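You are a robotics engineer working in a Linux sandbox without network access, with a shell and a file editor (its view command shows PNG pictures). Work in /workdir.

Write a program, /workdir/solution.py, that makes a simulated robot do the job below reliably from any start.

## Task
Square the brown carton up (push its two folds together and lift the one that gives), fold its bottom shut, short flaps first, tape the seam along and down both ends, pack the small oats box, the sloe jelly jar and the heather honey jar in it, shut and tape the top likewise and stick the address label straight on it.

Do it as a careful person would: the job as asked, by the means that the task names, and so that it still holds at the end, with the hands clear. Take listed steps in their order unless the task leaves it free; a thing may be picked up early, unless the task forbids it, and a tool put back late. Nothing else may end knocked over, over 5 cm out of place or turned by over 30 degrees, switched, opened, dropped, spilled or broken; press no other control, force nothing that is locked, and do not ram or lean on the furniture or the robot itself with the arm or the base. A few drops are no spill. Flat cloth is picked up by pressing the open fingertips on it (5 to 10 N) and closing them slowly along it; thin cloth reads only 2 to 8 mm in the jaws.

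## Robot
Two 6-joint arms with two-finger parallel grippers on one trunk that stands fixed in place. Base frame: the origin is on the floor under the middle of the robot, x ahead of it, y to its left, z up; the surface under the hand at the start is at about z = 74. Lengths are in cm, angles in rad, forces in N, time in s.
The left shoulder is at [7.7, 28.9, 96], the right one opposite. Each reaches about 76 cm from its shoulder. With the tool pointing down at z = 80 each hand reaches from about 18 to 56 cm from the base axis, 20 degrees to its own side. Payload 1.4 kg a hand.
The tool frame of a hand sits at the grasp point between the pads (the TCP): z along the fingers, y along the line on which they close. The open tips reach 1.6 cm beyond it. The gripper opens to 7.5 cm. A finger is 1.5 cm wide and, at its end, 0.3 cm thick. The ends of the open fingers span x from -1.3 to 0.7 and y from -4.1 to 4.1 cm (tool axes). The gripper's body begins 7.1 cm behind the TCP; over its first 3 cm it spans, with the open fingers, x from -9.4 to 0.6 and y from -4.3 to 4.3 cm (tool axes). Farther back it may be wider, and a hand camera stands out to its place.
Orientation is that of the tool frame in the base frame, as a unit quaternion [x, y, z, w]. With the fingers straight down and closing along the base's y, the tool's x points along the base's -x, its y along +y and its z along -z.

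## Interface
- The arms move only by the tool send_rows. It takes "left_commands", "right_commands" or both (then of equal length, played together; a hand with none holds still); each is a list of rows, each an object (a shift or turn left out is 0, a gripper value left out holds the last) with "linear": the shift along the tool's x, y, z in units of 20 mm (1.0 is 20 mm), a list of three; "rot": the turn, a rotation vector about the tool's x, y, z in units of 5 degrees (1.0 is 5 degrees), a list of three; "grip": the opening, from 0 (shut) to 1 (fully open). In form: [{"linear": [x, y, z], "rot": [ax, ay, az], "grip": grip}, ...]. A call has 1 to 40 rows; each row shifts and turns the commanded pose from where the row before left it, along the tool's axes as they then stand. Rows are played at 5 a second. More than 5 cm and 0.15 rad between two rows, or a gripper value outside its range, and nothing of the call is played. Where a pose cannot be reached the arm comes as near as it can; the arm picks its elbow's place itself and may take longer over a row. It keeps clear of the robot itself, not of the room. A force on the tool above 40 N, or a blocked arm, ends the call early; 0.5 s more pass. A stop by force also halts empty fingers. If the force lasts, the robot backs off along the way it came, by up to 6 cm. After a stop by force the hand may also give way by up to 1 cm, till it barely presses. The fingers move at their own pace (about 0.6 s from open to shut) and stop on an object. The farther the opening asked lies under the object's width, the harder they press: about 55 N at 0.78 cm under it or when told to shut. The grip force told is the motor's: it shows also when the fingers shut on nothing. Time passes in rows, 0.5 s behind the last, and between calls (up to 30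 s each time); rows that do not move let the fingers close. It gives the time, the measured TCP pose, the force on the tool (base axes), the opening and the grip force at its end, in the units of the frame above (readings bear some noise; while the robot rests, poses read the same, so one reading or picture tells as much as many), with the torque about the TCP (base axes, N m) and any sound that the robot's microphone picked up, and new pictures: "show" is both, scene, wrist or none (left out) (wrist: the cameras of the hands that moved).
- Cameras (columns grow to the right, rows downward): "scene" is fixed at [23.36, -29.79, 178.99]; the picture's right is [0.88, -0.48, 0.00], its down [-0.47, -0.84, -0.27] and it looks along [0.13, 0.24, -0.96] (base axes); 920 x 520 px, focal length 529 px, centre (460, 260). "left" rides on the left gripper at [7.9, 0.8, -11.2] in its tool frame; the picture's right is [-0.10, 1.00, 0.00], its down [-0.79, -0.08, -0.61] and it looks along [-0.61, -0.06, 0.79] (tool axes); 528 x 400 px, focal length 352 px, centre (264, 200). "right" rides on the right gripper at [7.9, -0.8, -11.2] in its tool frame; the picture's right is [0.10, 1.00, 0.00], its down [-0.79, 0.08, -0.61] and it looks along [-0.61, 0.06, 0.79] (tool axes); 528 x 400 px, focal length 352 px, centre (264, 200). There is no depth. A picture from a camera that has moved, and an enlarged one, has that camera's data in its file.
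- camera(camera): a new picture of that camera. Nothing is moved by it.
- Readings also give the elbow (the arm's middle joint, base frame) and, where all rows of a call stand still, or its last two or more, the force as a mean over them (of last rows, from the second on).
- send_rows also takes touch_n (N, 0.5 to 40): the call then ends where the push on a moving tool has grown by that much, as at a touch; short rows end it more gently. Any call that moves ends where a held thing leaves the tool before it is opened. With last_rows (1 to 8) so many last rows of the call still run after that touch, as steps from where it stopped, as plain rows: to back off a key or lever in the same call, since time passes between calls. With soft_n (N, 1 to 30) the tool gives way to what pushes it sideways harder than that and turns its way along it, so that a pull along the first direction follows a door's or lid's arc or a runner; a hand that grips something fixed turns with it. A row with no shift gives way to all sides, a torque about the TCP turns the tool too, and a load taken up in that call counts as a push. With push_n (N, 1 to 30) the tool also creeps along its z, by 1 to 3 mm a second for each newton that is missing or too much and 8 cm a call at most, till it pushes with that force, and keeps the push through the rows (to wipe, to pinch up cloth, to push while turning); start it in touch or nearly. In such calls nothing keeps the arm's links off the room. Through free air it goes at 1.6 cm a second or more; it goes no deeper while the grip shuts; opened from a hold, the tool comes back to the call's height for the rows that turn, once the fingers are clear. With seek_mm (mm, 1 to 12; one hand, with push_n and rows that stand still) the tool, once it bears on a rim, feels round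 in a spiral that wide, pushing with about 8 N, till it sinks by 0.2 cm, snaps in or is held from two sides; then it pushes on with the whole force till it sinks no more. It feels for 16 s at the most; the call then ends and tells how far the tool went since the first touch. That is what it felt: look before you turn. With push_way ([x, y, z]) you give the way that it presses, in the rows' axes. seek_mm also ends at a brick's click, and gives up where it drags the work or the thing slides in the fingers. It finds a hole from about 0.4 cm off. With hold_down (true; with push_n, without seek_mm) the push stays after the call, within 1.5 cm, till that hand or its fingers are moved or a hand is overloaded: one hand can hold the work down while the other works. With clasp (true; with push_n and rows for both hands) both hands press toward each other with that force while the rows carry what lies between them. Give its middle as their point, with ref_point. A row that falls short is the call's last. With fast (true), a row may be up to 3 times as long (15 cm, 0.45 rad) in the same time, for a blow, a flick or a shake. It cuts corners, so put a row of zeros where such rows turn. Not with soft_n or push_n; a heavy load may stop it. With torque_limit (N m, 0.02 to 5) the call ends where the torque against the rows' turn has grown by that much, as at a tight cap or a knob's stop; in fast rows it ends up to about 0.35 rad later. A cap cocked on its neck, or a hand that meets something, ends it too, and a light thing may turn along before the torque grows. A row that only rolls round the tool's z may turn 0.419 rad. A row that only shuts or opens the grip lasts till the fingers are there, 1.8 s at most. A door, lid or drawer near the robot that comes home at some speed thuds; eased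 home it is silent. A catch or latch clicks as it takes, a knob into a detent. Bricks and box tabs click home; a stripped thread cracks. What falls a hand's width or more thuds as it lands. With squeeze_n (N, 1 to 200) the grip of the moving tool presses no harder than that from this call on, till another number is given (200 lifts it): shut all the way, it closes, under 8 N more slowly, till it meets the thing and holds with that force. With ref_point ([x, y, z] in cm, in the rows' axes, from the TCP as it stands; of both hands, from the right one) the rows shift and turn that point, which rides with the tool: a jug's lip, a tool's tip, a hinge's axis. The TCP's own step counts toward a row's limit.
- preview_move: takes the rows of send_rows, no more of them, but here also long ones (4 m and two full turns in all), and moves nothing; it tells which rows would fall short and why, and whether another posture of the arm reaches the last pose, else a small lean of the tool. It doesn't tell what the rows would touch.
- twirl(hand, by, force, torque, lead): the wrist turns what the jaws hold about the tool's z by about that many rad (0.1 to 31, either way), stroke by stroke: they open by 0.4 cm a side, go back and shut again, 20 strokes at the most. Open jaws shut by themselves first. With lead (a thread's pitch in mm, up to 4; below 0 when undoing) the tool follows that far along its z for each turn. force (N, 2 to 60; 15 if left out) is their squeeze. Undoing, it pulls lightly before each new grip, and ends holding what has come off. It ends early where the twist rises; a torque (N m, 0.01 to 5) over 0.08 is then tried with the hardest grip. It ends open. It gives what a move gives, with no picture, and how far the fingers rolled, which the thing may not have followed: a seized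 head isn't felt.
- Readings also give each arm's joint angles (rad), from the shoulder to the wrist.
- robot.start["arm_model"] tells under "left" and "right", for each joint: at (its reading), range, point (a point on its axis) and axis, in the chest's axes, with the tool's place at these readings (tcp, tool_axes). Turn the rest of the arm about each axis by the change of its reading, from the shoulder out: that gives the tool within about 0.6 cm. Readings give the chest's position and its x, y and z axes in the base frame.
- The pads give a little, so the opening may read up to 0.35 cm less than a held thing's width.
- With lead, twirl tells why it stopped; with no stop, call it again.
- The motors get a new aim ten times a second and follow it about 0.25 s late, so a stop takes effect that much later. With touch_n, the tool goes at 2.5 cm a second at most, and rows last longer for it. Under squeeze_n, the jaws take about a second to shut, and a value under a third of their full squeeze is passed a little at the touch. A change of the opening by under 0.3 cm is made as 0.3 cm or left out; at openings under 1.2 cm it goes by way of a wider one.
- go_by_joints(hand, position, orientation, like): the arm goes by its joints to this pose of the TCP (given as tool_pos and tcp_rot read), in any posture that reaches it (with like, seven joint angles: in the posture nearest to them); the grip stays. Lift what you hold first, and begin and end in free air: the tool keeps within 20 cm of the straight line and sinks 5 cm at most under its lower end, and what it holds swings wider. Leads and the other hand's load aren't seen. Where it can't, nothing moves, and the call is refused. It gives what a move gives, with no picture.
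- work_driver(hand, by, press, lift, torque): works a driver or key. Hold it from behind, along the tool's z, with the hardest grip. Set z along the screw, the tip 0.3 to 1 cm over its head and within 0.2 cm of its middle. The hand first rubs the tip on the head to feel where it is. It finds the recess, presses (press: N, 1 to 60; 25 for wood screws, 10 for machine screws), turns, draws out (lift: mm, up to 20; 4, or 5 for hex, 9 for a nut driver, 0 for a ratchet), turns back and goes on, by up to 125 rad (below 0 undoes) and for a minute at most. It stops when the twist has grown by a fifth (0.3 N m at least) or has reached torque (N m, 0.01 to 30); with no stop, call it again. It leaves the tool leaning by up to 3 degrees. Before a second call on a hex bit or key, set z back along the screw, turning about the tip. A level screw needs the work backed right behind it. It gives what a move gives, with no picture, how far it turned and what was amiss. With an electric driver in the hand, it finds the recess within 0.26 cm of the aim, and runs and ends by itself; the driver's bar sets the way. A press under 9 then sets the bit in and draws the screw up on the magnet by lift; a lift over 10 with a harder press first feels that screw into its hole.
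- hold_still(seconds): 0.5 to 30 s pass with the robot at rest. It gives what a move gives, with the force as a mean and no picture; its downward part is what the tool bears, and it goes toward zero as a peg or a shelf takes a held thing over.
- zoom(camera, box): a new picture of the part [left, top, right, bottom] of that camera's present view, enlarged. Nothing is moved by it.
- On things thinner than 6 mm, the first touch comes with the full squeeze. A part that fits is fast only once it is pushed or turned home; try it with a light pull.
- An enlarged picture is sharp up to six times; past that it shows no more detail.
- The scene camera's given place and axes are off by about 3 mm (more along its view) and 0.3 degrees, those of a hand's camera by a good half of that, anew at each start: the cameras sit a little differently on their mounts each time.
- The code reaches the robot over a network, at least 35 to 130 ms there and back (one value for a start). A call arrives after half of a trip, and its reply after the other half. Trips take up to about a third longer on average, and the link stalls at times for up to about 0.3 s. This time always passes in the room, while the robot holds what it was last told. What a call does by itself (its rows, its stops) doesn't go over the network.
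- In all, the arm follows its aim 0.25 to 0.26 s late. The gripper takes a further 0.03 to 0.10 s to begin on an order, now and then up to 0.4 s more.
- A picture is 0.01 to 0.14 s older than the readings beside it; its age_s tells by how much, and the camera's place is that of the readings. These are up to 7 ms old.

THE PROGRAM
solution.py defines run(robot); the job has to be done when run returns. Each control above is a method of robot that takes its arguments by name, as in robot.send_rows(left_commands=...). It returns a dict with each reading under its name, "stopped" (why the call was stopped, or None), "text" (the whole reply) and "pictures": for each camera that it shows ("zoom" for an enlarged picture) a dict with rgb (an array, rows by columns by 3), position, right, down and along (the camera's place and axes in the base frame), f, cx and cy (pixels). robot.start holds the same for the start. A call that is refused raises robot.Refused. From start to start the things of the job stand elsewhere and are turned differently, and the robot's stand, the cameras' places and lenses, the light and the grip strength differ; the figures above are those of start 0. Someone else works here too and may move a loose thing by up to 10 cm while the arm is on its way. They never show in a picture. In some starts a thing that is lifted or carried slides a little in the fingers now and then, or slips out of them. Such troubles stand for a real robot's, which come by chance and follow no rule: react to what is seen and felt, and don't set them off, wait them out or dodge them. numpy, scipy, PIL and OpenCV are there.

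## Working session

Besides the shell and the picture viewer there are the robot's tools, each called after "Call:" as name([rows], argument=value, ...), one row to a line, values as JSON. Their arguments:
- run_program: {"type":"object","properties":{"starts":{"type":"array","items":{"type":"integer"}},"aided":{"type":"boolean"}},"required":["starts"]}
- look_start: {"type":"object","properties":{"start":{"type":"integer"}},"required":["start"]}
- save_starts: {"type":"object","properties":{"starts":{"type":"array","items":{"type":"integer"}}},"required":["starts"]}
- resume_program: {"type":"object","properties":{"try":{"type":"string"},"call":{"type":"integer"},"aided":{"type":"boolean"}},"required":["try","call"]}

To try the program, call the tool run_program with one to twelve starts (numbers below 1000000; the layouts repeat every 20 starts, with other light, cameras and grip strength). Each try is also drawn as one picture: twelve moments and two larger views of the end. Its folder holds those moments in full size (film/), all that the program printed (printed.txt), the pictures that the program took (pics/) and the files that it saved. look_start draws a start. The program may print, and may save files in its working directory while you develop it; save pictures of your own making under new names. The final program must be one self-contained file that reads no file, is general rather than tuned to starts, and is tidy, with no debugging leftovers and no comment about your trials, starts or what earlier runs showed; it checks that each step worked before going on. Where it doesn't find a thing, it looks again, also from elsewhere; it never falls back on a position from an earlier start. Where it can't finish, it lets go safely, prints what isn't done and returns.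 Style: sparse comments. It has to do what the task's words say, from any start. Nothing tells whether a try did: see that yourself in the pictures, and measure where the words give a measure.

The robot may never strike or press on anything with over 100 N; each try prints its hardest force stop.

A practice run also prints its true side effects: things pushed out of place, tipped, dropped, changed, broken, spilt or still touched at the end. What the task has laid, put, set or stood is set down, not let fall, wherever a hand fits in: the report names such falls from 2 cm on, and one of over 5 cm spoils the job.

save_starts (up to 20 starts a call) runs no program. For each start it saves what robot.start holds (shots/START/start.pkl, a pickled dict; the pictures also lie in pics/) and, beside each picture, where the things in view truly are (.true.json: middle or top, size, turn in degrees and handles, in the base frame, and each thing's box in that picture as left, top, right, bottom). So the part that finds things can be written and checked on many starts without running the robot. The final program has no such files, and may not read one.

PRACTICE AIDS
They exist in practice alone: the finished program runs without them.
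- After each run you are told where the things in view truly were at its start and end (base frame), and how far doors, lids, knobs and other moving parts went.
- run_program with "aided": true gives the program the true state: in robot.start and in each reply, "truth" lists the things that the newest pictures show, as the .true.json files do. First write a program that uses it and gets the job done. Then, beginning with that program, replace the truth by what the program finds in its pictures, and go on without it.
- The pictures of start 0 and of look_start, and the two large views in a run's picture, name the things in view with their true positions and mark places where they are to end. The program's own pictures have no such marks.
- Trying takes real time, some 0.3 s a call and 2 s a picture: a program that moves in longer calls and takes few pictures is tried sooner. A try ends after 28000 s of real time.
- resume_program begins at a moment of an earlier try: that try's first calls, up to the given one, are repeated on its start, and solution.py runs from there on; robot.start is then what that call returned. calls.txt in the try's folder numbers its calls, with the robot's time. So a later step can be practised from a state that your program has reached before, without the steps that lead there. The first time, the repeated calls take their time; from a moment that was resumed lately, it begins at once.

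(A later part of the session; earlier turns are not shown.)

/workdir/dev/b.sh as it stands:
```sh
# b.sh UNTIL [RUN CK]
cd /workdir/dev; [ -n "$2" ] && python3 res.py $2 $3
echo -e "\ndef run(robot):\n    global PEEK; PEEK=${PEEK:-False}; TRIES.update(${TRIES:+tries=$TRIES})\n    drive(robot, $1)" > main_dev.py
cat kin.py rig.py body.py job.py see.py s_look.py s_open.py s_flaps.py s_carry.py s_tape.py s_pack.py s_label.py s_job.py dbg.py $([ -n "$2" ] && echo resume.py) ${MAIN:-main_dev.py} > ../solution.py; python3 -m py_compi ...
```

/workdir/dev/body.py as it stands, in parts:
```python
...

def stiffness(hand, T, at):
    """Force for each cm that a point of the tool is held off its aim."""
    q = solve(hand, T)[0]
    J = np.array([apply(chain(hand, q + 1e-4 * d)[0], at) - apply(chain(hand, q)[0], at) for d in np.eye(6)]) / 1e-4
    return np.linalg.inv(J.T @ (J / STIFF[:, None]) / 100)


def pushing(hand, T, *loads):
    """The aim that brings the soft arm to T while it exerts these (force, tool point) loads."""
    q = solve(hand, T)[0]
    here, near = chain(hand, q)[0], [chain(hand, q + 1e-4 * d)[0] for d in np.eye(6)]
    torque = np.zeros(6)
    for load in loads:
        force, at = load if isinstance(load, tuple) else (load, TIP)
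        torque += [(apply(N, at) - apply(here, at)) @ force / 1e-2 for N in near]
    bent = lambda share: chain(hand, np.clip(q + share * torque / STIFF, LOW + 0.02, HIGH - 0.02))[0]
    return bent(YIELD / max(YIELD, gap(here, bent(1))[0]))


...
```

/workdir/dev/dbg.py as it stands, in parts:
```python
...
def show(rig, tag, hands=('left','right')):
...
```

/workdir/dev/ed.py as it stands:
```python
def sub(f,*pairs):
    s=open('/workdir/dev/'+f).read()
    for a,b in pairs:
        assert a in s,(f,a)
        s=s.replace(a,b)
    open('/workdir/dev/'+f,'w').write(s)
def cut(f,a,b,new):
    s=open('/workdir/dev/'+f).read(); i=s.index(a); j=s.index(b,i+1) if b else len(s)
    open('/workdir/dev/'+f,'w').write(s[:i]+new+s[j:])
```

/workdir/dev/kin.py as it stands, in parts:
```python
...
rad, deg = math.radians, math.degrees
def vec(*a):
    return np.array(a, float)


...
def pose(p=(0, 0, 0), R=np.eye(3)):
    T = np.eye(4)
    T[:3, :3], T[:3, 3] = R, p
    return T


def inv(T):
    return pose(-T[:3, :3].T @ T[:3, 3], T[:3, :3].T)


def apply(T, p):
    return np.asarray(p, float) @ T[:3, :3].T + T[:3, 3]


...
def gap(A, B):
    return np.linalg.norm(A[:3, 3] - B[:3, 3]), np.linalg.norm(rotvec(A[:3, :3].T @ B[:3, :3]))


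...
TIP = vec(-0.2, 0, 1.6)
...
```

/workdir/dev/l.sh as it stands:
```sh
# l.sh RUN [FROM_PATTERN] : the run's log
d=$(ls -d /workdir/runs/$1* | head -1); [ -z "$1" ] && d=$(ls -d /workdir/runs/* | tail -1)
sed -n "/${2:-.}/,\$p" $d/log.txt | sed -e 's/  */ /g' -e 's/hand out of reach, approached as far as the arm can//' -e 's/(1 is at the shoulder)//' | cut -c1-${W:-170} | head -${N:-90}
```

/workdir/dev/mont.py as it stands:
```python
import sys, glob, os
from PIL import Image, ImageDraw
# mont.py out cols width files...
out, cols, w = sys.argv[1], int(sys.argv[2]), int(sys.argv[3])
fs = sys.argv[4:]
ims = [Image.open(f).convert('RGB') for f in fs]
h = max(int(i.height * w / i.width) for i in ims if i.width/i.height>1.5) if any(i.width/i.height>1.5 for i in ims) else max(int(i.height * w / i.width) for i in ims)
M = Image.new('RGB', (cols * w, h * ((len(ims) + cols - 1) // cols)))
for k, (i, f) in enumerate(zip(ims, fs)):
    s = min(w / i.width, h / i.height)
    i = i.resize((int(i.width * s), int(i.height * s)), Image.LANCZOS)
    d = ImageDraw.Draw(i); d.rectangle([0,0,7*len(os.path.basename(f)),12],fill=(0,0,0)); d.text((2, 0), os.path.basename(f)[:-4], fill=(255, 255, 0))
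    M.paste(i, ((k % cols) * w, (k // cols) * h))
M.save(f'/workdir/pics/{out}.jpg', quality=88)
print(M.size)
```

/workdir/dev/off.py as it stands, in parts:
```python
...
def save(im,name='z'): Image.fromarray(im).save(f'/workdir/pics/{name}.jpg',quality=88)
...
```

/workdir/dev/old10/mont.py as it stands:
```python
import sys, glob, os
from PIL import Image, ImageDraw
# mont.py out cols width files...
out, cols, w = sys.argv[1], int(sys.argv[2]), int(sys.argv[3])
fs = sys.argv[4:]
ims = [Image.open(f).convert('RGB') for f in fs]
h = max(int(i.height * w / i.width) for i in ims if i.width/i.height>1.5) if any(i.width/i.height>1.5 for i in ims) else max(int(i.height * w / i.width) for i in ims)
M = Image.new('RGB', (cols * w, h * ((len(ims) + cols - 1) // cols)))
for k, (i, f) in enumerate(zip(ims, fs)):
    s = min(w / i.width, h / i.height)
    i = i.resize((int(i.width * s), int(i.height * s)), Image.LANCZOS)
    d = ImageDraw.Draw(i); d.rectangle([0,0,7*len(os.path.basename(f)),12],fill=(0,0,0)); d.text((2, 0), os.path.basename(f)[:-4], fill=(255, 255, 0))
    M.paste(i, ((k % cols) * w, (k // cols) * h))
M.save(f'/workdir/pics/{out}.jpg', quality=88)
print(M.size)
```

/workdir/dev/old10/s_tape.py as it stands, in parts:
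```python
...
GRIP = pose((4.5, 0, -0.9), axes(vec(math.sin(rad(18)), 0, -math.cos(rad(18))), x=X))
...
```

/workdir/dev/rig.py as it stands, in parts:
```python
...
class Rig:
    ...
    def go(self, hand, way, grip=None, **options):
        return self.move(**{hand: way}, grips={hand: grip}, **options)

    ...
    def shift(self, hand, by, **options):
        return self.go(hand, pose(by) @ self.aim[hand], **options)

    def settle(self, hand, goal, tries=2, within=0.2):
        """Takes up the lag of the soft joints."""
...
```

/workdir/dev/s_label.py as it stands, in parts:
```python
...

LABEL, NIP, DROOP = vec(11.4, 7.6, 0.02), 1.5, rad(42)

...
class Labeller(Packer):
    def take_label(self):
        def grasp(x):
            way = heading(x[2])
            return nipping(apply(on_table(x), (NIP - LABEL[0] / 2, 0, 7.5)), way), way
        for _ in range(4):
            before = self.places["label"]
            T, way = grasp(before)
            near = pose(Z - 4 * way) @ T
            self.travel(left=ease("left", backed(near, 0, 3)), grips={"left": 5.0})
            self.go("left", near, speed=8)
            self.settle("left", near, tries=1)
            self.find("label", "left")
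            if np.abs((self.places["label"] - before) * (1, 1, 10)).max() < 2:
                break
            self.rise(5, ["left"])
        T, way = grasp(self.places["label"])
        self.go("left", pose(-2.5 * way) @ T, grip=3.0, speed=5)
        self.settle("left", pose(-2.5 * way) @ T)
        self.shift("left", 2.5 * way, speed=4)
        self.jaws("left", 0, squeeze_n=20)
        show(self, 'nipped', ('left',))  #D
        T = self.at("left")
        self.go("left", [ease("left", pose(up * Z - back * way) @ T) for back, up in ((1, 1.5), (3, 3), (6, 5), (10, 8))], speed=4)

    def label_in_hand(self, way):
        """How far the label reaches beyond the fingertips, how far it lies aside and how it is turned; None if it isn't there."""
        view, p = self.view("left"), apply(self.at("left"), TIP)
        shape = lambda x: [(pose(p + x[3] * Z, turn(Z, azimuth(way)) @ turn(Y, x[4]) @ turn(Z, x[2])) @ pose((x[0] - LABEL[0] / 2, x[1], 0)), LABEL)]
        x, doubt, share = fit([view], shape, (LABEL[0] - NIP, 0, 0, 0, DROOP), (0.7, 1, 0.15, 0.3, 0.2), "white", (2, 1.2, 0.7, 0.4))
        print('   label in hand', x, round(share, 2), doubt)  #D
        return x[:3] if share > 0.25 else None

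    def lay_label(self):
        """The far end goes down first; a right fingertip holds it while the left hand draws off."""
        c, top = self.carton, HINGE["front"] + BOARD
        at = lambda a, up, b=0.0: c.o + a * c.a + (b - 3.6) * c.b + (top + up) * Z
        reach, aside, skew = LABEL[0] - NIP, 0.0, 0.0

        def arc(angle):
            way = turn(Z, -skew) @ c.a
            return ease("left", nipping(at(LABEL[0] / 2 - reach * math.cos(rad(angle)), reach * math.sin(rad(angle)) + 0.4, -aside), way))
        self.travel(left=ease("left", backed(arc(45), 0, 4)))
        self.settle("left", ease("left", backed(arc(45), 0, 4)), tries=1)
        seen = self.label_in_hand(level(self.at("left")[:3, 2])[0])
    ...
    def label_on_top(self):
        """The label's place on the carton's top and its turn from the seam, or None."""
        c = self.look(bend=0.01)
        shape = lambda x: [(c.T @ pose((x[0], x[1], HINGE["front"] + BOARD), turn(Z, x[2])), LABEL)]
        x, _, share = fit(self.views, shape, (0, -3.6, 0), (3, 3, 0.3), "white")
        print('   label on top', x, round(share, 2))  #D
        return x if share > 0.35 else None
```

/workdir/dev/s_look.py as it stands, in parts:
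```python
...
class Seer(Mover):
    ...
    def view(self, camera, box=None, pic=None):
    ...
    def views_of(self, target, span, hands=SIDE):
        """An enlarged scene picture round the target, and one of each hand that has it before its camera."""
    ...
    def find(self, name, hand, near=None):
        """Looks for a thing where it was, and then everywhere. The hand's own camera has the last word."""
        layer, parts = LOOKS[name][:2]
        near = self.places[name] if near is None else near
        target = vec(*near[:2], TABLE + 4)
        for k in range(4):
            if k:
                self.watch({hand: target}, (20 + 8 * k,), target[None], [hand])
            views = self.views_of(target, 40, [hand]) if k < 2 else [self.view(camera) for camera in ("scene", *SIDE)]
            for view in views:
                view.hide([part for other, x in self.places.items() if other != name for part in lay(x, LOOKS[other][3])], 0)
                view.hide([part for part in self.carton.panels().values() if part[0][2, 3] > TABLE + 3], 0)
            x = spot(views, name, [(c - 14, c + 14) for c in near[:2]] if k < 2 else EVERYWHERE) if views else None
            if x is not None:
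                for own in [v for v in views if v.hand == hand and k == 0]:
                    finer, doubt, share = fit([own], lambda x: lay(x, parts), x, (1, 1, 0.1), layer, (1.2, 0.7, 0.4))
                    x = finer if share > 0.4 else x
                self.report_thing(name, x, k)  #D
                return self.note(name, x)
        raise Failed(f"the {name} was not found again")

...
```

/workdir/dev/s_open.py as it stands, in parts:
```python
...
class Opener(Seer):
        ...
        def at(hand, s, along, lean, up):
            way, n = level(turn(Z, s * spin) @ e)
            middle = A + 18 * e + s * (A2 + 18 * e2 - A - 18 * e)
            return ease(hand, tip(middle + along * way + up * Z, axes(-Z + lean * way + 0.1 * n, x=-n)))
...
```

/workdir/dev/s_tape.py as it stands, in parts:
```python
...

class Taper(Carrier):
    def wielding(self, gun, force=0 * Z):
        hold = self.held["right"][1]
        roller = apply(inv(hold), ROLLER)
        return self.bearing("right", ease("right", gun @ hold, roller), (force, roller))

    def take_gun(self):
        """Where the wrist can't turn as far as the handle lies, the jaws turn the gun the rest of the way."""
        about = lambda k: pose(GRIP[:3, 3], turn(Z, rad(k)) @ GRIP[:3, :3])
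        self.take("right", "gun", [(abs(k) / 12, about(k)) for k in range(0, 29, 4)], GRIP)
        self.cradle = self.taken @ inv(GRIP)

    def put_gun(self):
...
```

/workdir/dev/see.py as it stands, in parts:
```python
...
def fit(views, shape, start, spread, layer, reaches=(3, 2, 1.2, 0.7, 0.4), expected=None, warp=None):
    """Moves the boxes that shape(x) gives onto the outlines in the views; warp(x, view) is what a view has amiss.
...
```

```bash
cd /workdir/dev; ./l.sh 108 | grep -v "heard: rip"
```

```text
-- ck 16 call 538 real 0
== shut_long () t709
 back 2.0
 front -0.4
 ! tight way 1.2 ('left', 'stand:-2.0')
 hold 2.0
 take gun 2.0
 found gun k0 0.47 true[ 35.8 -58.4 76.9] yaw26.0 tilt0 err[-0.1 -0.5] -1
 [767.0] gripped | r [ 39.8 -56.9 76.1] e[ 0.1 -0.1 1.2] r1.9 F[-1 0 2] w2.18
 in hand gun [-0.01 0.01 0.05] [0. 0.3 0. ] 0.45
 look#5 sl [0.62] d0.13 o[33.1 -8.9 79.2] yaw-80 th91 err[-0.4 0. ] 0 th-1 flaps 90 90 90 90 / 90 90 90 90
 roller [15. 1.4 1. ]
 roller [12. -0.3 5.7]
 roller [ 3.7 -0.3 6.9]
 roller [-7.9 0.2 7.1]
 ~ ['heard: snap']
 roller [-8.8 -0.1 19.2]
 in hand gun [0.11 0.01 0.07] [ 0. -0.4 0.1] 0.42
 found gun k0 0.53 true[ 36. -58.7 76.9] yaw27.0 tilt0 err[ 0.1 -0.5] -0
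 look#11 slr [0.53] d0.10 o[33.1 -8.8 79.2] yaw-80 th91 err[-0.5 0. ] 0 th-1 flaps 90 90 90 90 / 90 90 90 90
 tape [0.1 0.8 0.8 0.6 0.6 0.5 0.5 0.5 0.6 0.6 0.6]
-- ck 17 call 598 real 182
== turn_round () t820
 look#17 slr [0.53] d0.09 o[33.1 -8.8 79.2] yaw-80 th91 err[-0.5 0. ] 1 th-1 flaps 90 90 90 90 / 90 90 90 90
 spin 61 1.8
 look#20 slr [0.61] d0.17 o[33.1 -8.8 79.2] yaw-80 th91 err[-0.3 0.1] 1 th-1 flaps 90 90 90 90 / 90 90 90 90
 look#23 slr [0.69] d0.12 o[ 38.2 -12.8 79.2] yaw-22 th91 err[-0.3 0. ] 1 th-1 flaps 90 90 90 90 / 90 90 90 90
 spin 62 1.4
 look#25 sl [0.64] d0.14 o[ 38.2 -12.9 79.2] yaw-22 th91 err[-0.3 0. ] 0 th-1 flaps 90 90 90 90 / 90 90 90 90
 look#28 slr [0.83] d0.11 o[ 38.7 -13. 79.2] yaw37 th91 err[-0.6 -0.1] 0 th-0 flaps 90 90 90 90 / 90 90 90 90
 spin 33 1.4
 look#31 slr [0.76] d0.14 o[ 38.7 -13. 79.2] yaw37 th91 err[-0.3 0. ] 1 th1 flaps 90 90 90 90 / 90 90 90 90
 look#34 slr [0.79] d0.13 o[ 39.4 -13.3 79.2] yaw64 th91 err[-0.3 0. ] 1 th1 flaps 90 90 90 90 / 90 90 90 90
 spin 39 1.8
 look#37 slr [0.85] d0.11 o[ 39.5 -13.3 79.2] yaw64 th91 err[-0.3 -0. ] 0 th1 flaps 90 90 90 90 / 90 90 90 90
 look#40 slr [0.92] d0.11 o[ 39.3 -12.7 79.2] yaw97 th91 err[-0.4 0.1] 0 th1 flaps 90 90 90 90 / 90 90 90 90
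-- ck 18 call 636 real 238
== tape_other_end () t858
 look#43 slr [0.51] d0.10 o[ 39.3 -12.7 79.2] yaw-83 th91 err[-0.5 0.1] 1 th-0 flaps 90 90 90 90 / 91 90 90 90
 hold 2.0
 take gun 2.0
 found gun k0 0.47 true[ 36. -58.7 76.9] yaw27.0 tilt0 err[-0.1 -0.7] -0
 [877.0] gripped | r [ 39.8 -57.3 75.9] e[ 0.1 -0.1 1.1] r2.1 F[-1 1 2] w2.18
 in hand gun [0.2 0.01 0.13] [ 0. -0.1 0.1] 0.38
 look#48 sl [0.78] d0.12 o[ 39.3 -12.7 79.2] yaw-83 th91 err[-0.5 0.1] 1 th-0 flaps 90 90 90 90 / 91 90 90 90
 roller [15.2 1.3 0.9]
 roller [11.8 -0.1 6. ]
 roller [ 3.6 -0.8 6.8]
 roller [-7.7 0.1 6.9]
 ~ ['heard: snap']
 roller [-8.6 0.2 19.1]
 in hand gun [0.16 0. 0.02] [-0. -0.6 0. ] 0.36
 found gun k0 0.53 true[ 35.9 -59. 76.9] yaw28.0 tilt0 err[ 0. -0.5] -0
 look#54 slr [0.48] d0.11 o[ 39.3 -12.7 79.2] yaw-83 th91 err[-0.5 0.1] 1 th-1 flaps 90 90 90 90 / 90 90 90 90
 tape [0.9 0.9 0.9 0.4 0.4 0.4 0.5 0.5 0.5 0.5 0.5]
-- ck 19 call 680 real 368
== label () t930
 look#60 slr [0.5] d0.10 o[ 39.3 -12.7 79.2] yaw-83 th91 err[-0.6 0.1] 1 th-1 flaps 90 90 90 90 / 90 90 90 90
 found label k0 0.53 true[45.1 9.6 81.5] yaw-124.0 tilt0 err[-1.2 0.2] 0
 [944.4] nipped | l [39.6 12.7 83.4] e[0.2 0.2 0.1] r1.2 F[-2 2 2] w0.00
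 label in hand [ 9.89 -0.01 -0. 0.04 0.52] 0.19 [0.7 1. 0.15 0.3 0.04]
 AMISS the label is not in the fingers
FAILED the label is not in the fingers
```

```bash
cd /workdir/dev; P=$(ls -d /workdir/runs/108*)/pics; ls $P/*.png | tail -4 | xargs -n1 basename;  python3 mont.py z 2 640 $(ls $P/*.png | tail -3) $(ls /workdir/runs/108*/film/*.png | tail -1); sed -n '195,243p' see.py
```

```text
747_right.png
751_zoom.png
752_left.png
761_left.png
(1280, 800)

def lay(x, parts):
    return [(on_table(x) @ frame, size) for frame, size in parts]


def slab(centre, size):
    return [(pose(centre), vec(*size))]


def table_edge(views, axis, outward):
    """Where the table's pale rim begins along these places on an axis, or None."""
    spans = [np.arange(36, 70, 1.0), np.arange(-65, 30, 1.0)]
    spans[axis] = outward
    seen, known = (np.moveaxis(a, axis, 0) for a in chart(views, "rim", *spans, TABLE))
    both = known[4:] * known[:-4]
    share = ((seen[4:] - seen[:-4]).clip(0) * both).sum(1) / np.maximum(both.sum(1), 15)
    return spans[axis][4 + np.argmax(share > 0.3)] if share.max() > 0.3 else None


# The layer that shows a thing, its parts in that layer, the turns to try, and the room that it takes.
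SHEET = pose(R=turn(Y, rad(20))) @ pose((0, 0, 14.1))
HANDLE = slab((0.6, 0.2, 2.9), (12.4, 2.4, 2.4))
JAR = slab((0, 0, 3.1), (5.2, 5.2, 6.2))
LOOKS = {
    "leaflet": ("white", slab((3, 0, 0), (6, 42, 0.1)), range(-40, 41, 5), [(SHEET @ pose(X), vec(2, 42, 28.2))]),
    "label": ("white", slab((0, 0, 7.5), (11.4, 7.6, 0.02)), range(-90, 90, 6),
              slab((2.6, 0, 3.7), (11.8, 12, 7.4)) + slab((0, 0, 7.5), (11.4, 7.6, 0.2))),
    "gun": ("scarlet", HANDLE + disc((13, 2.8, 5.5), 7.4, 0.1), range(0, 360, 6),
            HANDLE + disc((13, 2.8, 2.9), 10.7, 5.8) + slab((20, -2, 2.9), (9, 6, 5.8))),
    "flat": ("brown", slab((7.5, 0, 0.45), (37.2, 25.0, 0.9)), range(-150, -29, 4), []),
    "sloe": ("scarlet", disc((0, 0, 5.7), 4.6, 1.0), [0], JAR),
    "honey": ("gold", disc((0, 0, 5.7), 4.6, 1.0), [0], JAR),
    "oats": ("packet", slab((0, 0, 1.8), (9, 5, 3.6)), range(0, 180, 10), slab((0, 0, 1.8), (9, 5, 3.6))),
}
EVERYWHERE = (16, 84), (-82, 42)


def spot(views, name, area=EVERYWHERE):
    """Place and turn of a thing on the table, or None."""
    layer, parts, yaws, _ = LOOKS[name]
    outline, blind = ([(SHEET, vec(0.1, 42, 28.2))], slab((14, 0, 0), (20, 60, 1))) if name == "leaflet" else (parts, ())
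    best = 0.1, None
    for score, x in search(views, layer, parts, area, yaws, blind):
        if score > max(0.35, best[0]):
            x, doubt, share = fit(views, lambda x: lay(x, outline), x, (2, 2, 0.2 if len(yaws) > 1 else 1e-3), layer, (2, 1.2, 0.7, 0.4))
            if score * share > best[0] and (doubt < (0.5, 0.5, 0.06)).all():
                best = score * share, x
    spot.last = best[0]  #D
    return best[1]
```

View /workdir/pics/z.jpg

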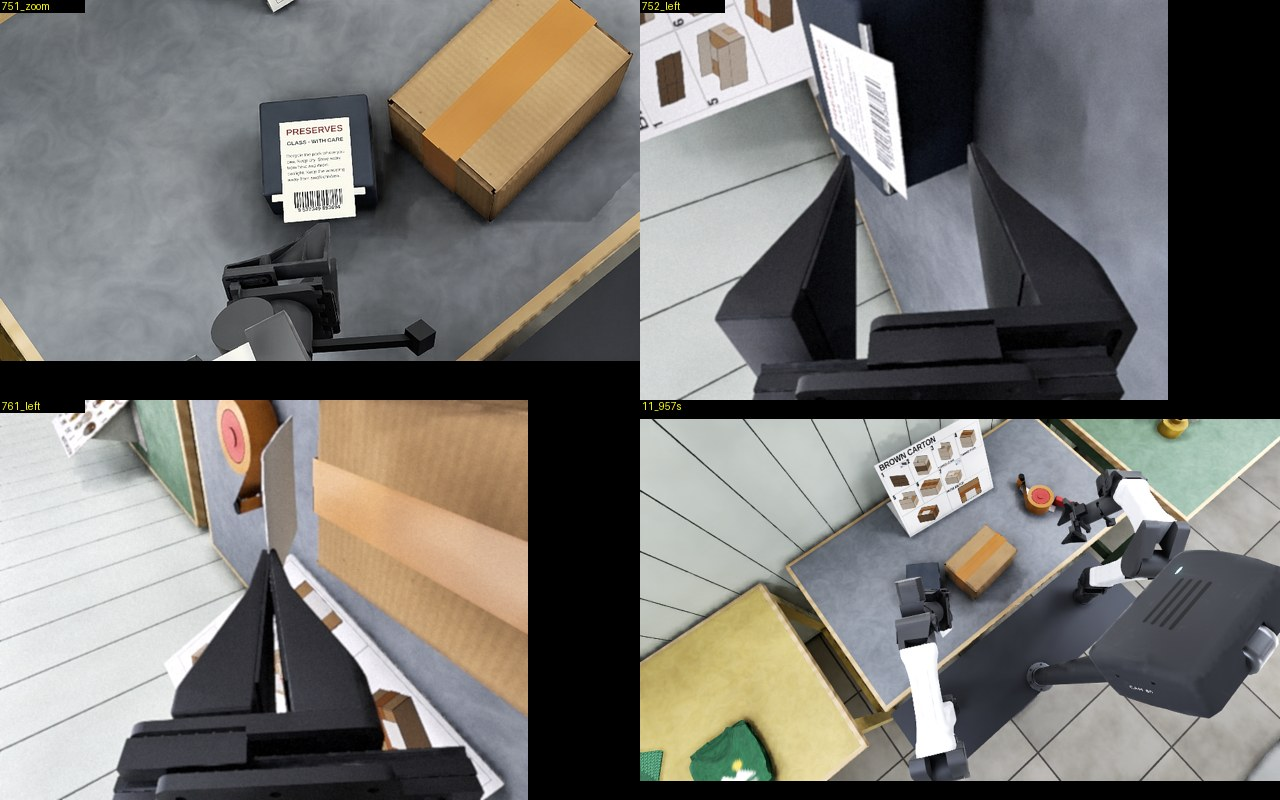

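```bash
cd /workdir/dev; python3 -c "
from PIL import Image
im=Image.open('/workdir/runs/108_start27/film.png').convert('RGB'); im.crop((120,620,520,900)).resize((1000,700),Image.LANCZOS).save('/workdir/pics/z.jpg',quality=88)"; grep -o '"name": "[^"]*"' /workdir/shots/*/pics/000_scene.true.json 2>/dev/null | cut -d: -f2- | sort | uniq -c | sort -rn | head -30 | tr '\n' ';' | tr -s ' '; grep -n "^TIP" *.py | head -2
```

```text
 20 "name": "small oats box"; 20 "name": "sloe jelly jar"; 20 "name": "heather honey jar"; 20 "name": "brown carton left wall"; 20 "name": "brown carton left top flap"; 20 "name": "brown carton left bottom flap"; 20 "name": "brown carton inside"; 20 "name": "brown carton front top flap"; 20 "name": "brown carton front bottom flap"; 20 "name": "brown carton back wall"; 20 "name": "brown carton back top flap"; 20 "name": "brown carton back bottom flap"; 20 "name": "address label"; 18 "name": "brown carton"; 14 "name": "label feeder"; 7 "name": "carton leaflet"; 4 "name": "red tape gun";body.py:38:TIPS, LINKS = 10, 15
kin.py:70:TIP = vec(-0.2, 0, 1.6)
```

View /workdir/pics/z.jpg

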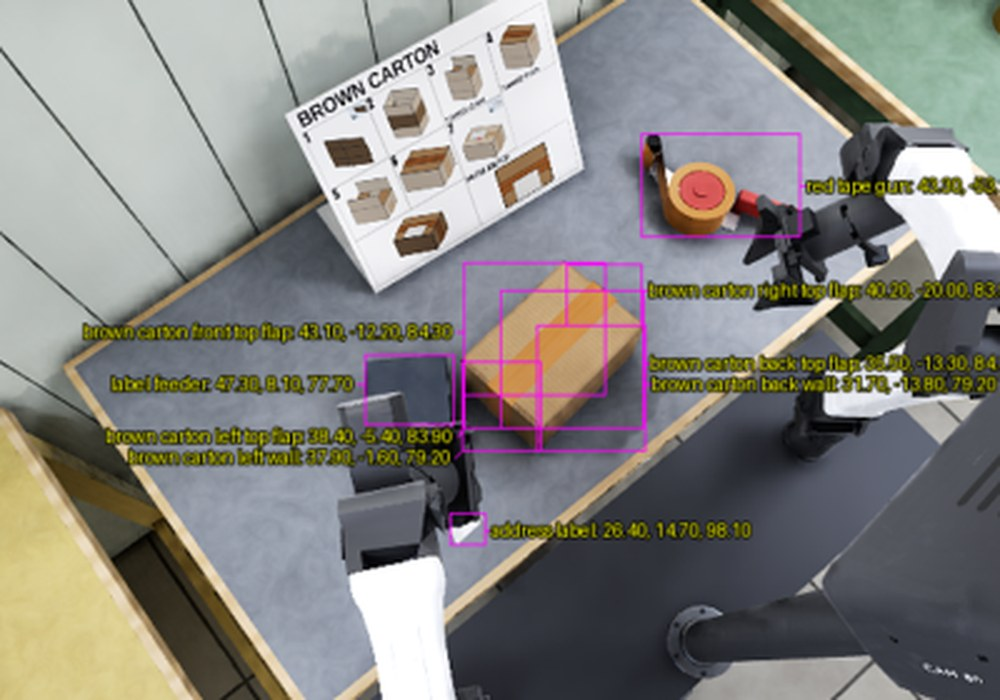

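```bash
cd /workdir/dev; cat > p1.py <<'E'
from ed import *
sub('s_label.py',("""        view, p = self.view("left"), apply(self.at("left"), TIP)
""","""        p = apply(self.at("left"), TIP)
"""),("fit([view], shape, (LABEL[0] - NIP","fit(self.views_of(p + 4 * way, 36, []), shape, (LABEL[0] - NIP"),
("(b - 3.6) * c.b","(b + PATCH) * c.b"),("(0, -3.6, 0), (3, 3, 0.3)","(0, PATCH, 0), (3, 3, 0.3)"),
("LABEL, NIP, DROOP = vec(11.4, 7.6, 0.02), 1.5, rad(42)","LABEL, NIP, DROOP, PATCH = vec(11.4, 7.6, 0.02), 1.5, rad(40), -3.2"),
("""        self.settle("left", pose(-2.5 * way) @ T)
""","""        show(self, f'before {T[:3,3]}', ('left',))  #D
        self.settle("left", pose(-2.5 * way) @ T)
        show(self, 'settled', ('left',))  #D
"""))
sub('s_look.py',("if v.hand == hand and k == 0]","if v.hand == hand and k == 0 and name != \"label\"]"))
sub('s_tape.py',("""        self.cradle = self.taken @ inv(GRIP)
""","""        found = self.taken @ inv(GRIP)
        if self.cradle is None or gap(found, self.cradle)[0] > 2.5:
            self.cradle = found
"""),("""class Taper(Carrier):
""","""class Taper(Carrier):
    cradle = None

"""))
E
python3 p1.py; TRIES=1 ./b.sh 20 108 19
```

```text
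108_start27 call 680
built
```

Call:
resume_program(try="108_start27", call=680, aided=true)

```text
start 27: the program ran to its end; ended at 990 s after 37 calls; force stops 0; side effects: none; picture: runs/109_start27/film.png
truly, at the start (base frame, cm): brown carton middle [38.3, -16.7, 74.2], turned -110.0 degrees; small oats box middle [46.3, 27.3, 75.8], turned 80.0 degrees; brown carton inside top [34.1, -15.2, 81.8], turned -110.0 degrees; sloe jelly jar middle [28.2, 15.1, 77.1], turned -118.0 degrees; heather honey jar middle [23.0, 27.1, 77.1], turned 69.0 degrees; address label middle [45.1, 9.6, 81.5], turned -124.0 degrees; brown carton left bottom flap middle [31.5, -10.5, 74.8], turned to 0.0 degrees (shut 90.0, open 0.0); brown carton front bottom flap middle [29.9, -13.7, 74.2], turned to 0.0 degrees (shut 90.0, open 0.0); brown carton left wall middle [39.5, -13.4, 74.8], turned to 2.0 degrees (shut 90.0, open 0.0); brown carton back bottom flap middle [24.8, -27.8, 75.1], turned to 0.0 degrees (shut 90.0, open 0.0); brown carton left top flap middle [47.5, -16.3, 74.8], turned to 0.0 degrees (shut 90.0, open 0.0); brown carton back wall middle [33.2, -30.8, 75.1], turned to 178.0 degrees (shut 90.0, open 0.0); brown carton front top flap middle [46.6, -19.7, 74.2], turned to 0.0 degrees (shut 90.0, open 0.0); label feeder middle [47.3, 8.1, 77.7], turned -124.0 degrees; brown carton back top flap middle [41.6, -33.8, 75.1], turned to 0.0 degrees (shut 90.0, open 0.0)
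truly, at the end (base frame, cm): brown carton middle [46.9, -11.6, 79.2], turned -83.0 degrees; address label middle [35.3, -12.9, 84.5], turned -172.0 degrees; brown carton right top flap middle [40.1, -20.0, 83.9], turned to 90.1 degrees (shut 90.0, open 0.0); brown carton right wall middle [40.6, -23.8, 79.2], turned to 89.3 degrees (shut 90.0, open 0.0); brown carton back top flap middle [35.4, -13.2, 84.3], turned to 90.2 degrees (shut 90.0, open 0.0); brown carton back wall middle [31.6, -13.7, 79.2], turned to 90.7 degrees (shut 90.0, open 0.0); red tape gun middle [43.3, -53.1, 76.9], turned 28.0 degrees; brown carton left top flap middle [38.4, -5.3, 83.9], turned to 89.9 degrees (shut 90.0, open 0.0); brown carton front top flap middle [43.1, -12.1, 84.3], turned to 90.1 degrees (shut 90.0, open 0.0); brown carton left wall middle [37.9, -1.6, 79.2], turned to 89.3 degrees (shut 90.0, open 0.0); label feeder middle [47.3, 8.1, 77.7], turned -124.0 degrees
truly, parts that move: brown carton left bottom flap turns from 90 (shut) to 0 (open) degrees: 0 at the start, 0 to 90 on the way, 89.7 at the end; brown carton front bottom flap turns from 90 (shut) to 0 (open) degrees: 0 at the start, 0 to 90.3 on the way, 90 at the end; brown carton left wall turns from 90 (shut) to 0 (open) degrees: 2 at the start, 2 to 89.3 on the way, 89.3 at the end; brown carton back bottom flap turns from 90 (shut) to 0 (open) degrees: 0 at the start, 0 to 90.3 on the way, 90 at the end; brown carton left top flap turns from 90 (shut) to 0 (open) degrees: 0 at the start, 0 to 90 on the way, 89.9 at the end; brown carton back wall turns from 90 (shut) to 0 (open) degrees: 178 at the start, 90.7 to 178 on the way, 90.7 at the end; brown carton front top flap turns from 90 (shut) to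 0 (open) degrees: 0 at the start, -5.6 to 90.3 on the way, 90.1 at the end; brown carton back top flap turns from 90 (shut) to 0 (open) degrees: 0 at the start, -8.3 to 90.3 on the way, 90.2 at the end
reached 20
```

```bash
cd /workdir/dev; ./l.sh 109 | grep -v "heard: rip"; P=$(ls -d /workdir/runs/109*)/pics; python3 mont.py z 2 640 $(ls $P/*zoom.png | tail -5) $(ls /workdir/runs/109*/film/*.png | tail -1)
```

```text
-- ck 19 call 680 real 0
== label () t930
 look#3 slr [0.49] d0.10 o[ 39.3 -12.7 79.2] yaw-83 th91 err[-0.6 0.1] 1 th-1 flaps 90 90 90 90 / 90 90 90 90
 found label k0 0.54 true[45.1 9.6 81.5] yaw-124.0 tilt0 err[-0.5 -0.3] 0
 [938.0] before [39.87 12.27 82.3 ] | l [37.6 14. 81.9] e[-0.2 0.3 -0.4] r0.6 F[ 0 0 -1] w2.94
 [939.6] settled | l [37.8 13.6 82.3] e[-0.2 0.4 -0.9] r1.3 F[-1 2 -3] w2.94
 [943.5] nipped | l [40.3 12. 83.1] e[ 0.1 0.2 -0.1] r0.9 F[-1 2 2] w0.03
 label in hand [9.88 0.29 0.01 0.01 0.74] 0.9 [0.68 0.2 0.03 0.29 0.03]
 look#9 slr [0.48] d0.16 o[ 39.3 -12.7 79.2] yaw-83 th91 err[-0.8 0. ] 2 th-1 flaps 90 90 90 90 / 90 90 90 90
 look#12 slr [0.56] d0.10 o[ 39.2 -12.7 79.2] yaw-83 th91 err[-0.5 0.1] 1 th-1 flaps 90 90 90 90 / 90 90 90 90
 label on top [-0.25 -3.95 -0.01] 0.56
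(1280, 1200)
```

View /workdir/pics/z.jpg

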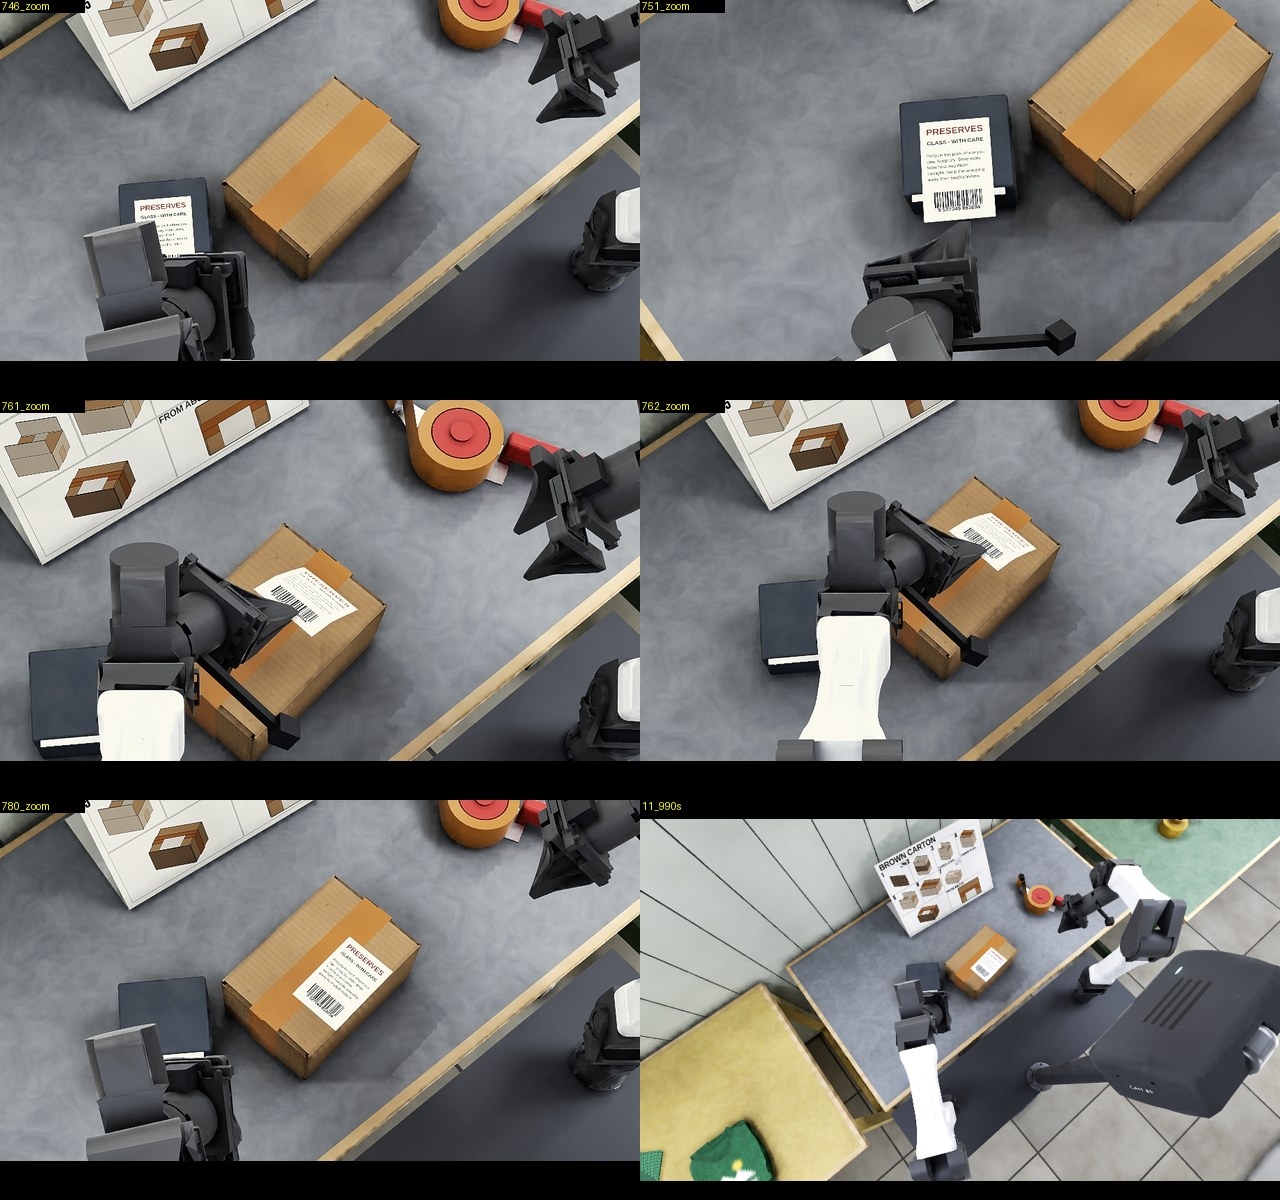

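```bash
cd /workdir/dev; cat > p1.py <<'E'
from ed import *
sub('s_label.py',("rad(40), -3.2","rad(40), -2.6"),
("""        show(self, f'before {T[:3,3]}', ('left',))  #D
        self.settle("left", pose(-2.5 * way) @ T)
        show(self, 'settled', ('left',))  #D
        self.shift("left", 2.5 * way, speed=4)
""","""        self.go("left", T, speed=4)
        self.settle("left", T, tries=1, within=0.4)
"""))
cut('body.py',"def stiffness(","def pushing(","")
E
python3 p1.py; ls -ld --time-style=full-iso /workdir/runs/0[89]* /workdir/runs/10* | awk '{print $7,$9}' | sed 's/\.[0-9]* .workdir.runs./ /' | tail -32 | tr '\n' ';'; cat s_main.py; grep -h "^-- ck" /workdir/runs/090_start2[37]/log.txt
```

```text
03:07:01 084_start27;03:09:28 085_start27;03:11:43 086_start27;03:19:01 087_start27;03:25:03 088_start20;03:25:10 088_start23;03:24:56 088_start27;03:25:03 088_start33;03:25:09 088_start38;03:52:26 089_start27;03:52:08 089_start32;03:52:33 089_start38;04:07:31 090_start27;04:12:08 091_start27;04:37:40 092_start27;04:42:17 093_start27;04:55:40 094_start27;04:57:27 095_start27;05:00:22 096_start27;05:49:47 097_start27;05:56:14 098_start27;05:58:06 099_start27;06:01:51 100_start27;06:05:57 101_start27;06:09:37 102_start27;06:16:08 103_start27;06:20:39 104_start27;06:22:58 105_start27;06:24:16 106_start27;06:25:49 107_start27;06:34:14 108_start27;06:42:48 109_start27;

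def run(robot):
    job = Job(robot)
    steps = job.steps()
    for k, (what, *step) in enumerate(steps):
        try:
            job.attempt(*step)
        except (Failed, robot.Refused) as error:
            print(f"Could not {what}: {error}.")
            print("Not done:", "; ".join(step[0] for step in steps[k:]))
            return job.recover()
    print("Done.")
-- ck 0 call 0 real 0
-- ck 1 call 23 real 42
-- ck 2 call 45 real 80
```

```bash
cd /workdir/dev && ls && cat b.sh l.sh && wc -l *.py && ls ../runs 2>/dev/null | tail -5; ls ..
```

```text
b.sh
body.py
build.sh
cal.pkl
cal1.py
cal2.py
cal3.py
cal4.py
cal5.py
cal6.py
crop.py
dbg.py
e1.py
e10.py
e11.py
e12.py
e13.py
e14.py
e15.py
e16.py
e17.py
e18.py
e19.py
e2.py
e20.py
e21.py
e22.py
e23.py
e24.py
e25.py
e26.py
e27.py
e28.py
e29.py
e3.py
e30.py
e31.py
e32.py
e4.py
e5.py
e6.py
e7.py
e8.py
e9.py
e_open.py
ed.py
gfit.py
job.py
kin.py
l.sh
lay.py
layouts.pkl
m.sh
main_dev.py
mk.py
mock.py
mont.py
off.py
old10
p.sh
p1.py
pt2.py
ptools.py
rel.py
res.py
resume.py
rig.py
s1.py
s2.py
s3.py
s4.py
s5.py
s6.py
s_carry.py
s_flaps.py
s_job.py
s_label.py
s_look.py
s_main.py
s_open.py
s_pack.py
s_tape.py
see.py
t1.py
t2.py
t3.py
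t4.py
t5.py
t6.py
t7.py
t8.py
t9.py
tools.py
v1.py
# b.sh UNTIL [RUN CK]
cd /workdir/dev; [ -n "$2" ] && python3 res.py $2 $3
echo -e "\ndef run(robot):\n    global PEEK; PEEK=${PEEK:-False}; TRIES.update(${TRIES:+tries=$TRIES})\n    drive(robot, $1)" > main_dev.py
cat kin.py rig.py body.py job.py see.py s_look.py s_open.py s_flaps.py s_carry.py s_tape.py s_pack.py s_label.py s_job.py dbg.py $([ -n "$2" ] && echo resume.py) ${MAIN:-main_dev.py} > ../solution.py; python3 -m py_compile ../solution.py && echo built
# l.sh RUN [FROM_PATTERN] : the run's log
d=$(ls -d /workdir/runs/$1* | head -1); [ -z "$1" ] && d=$(ls -d /workdir/runs/* | tail -1)
sed -n "/${2:-.}/,\$p" $d/log.txt | sed -e 's/  */ /g' -e 's/hand out of reach, approached as far as the arm can//' -e 's/(1 is at the shoulder)//' | cut -c1-${W:-170} | head -${N:-90}
   148 body.py
    27 cal1.py
    31 cal2.py
     6 cal3.py
    21 cal4.py
    29 cal5.py
    12 cal6.py
    13 crop.py
   142 dbg.py
     7 e1.py
    41 e10.py
    29 e11.py
    21 e12.py
    96 e13.py
    25 e14.py
    30 e15.py
    25 e16.py
    45 e17.py
     8 e18.py
    17 e19.py
    17 e2.py
     7 e20.py
    37 e21.py
    27 e22.py
    20 e23.py
    14 e24.py
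    19 e25.py
    19 e26.py
    14 e27.py
    19 e28.py
    41 e29.py
    43 e3.py
    15 e30.py
    27 e31.py
    25 e32.py
    29 e4.py
     5 e5.py
    33 e6.py
    32 e7.py
    31 e8.py
    25 e9.py
    19 e_open.py
     9 ed.py
    28 gfit.py
   112 job.py
   134 kin.py
    22 lay.py
     4 main_dev.py
     9 mk.py
    44 mock.py
    15 mont.py
    33 off.py
    10 p1.py
     8 pt2.py
    27 ptools.py
    17 rel.py
     5 res.py
     2 resume.py
   154 rig.py
    38 s1.py
    19 s2.py
    28 s3.py
    23 s4.py
     7 s5.py
    32 s6.py
    98 s_carry.py
   251 s_flaps.py
   190 s_job.py
    82 s_label.py
   257 s_look.py
    13 s_main.py
   190 s_open.py
    83 s_pack.py
   145 s_tape.py
   243 see.py
    11 t1.py
    25 t2.py
    13 t3.py
    12 t4.py
     6 t5.py
    14 t6.py
    20 t7.py
    25 t8.py
    26 t9.py
    24 tools.py
    16 v1.py
  3815 total
105_start27
106_start27
107_start27
108_start27
109_start27
__pycache__
dev
pics
runs
shots
solution.py
start0
```

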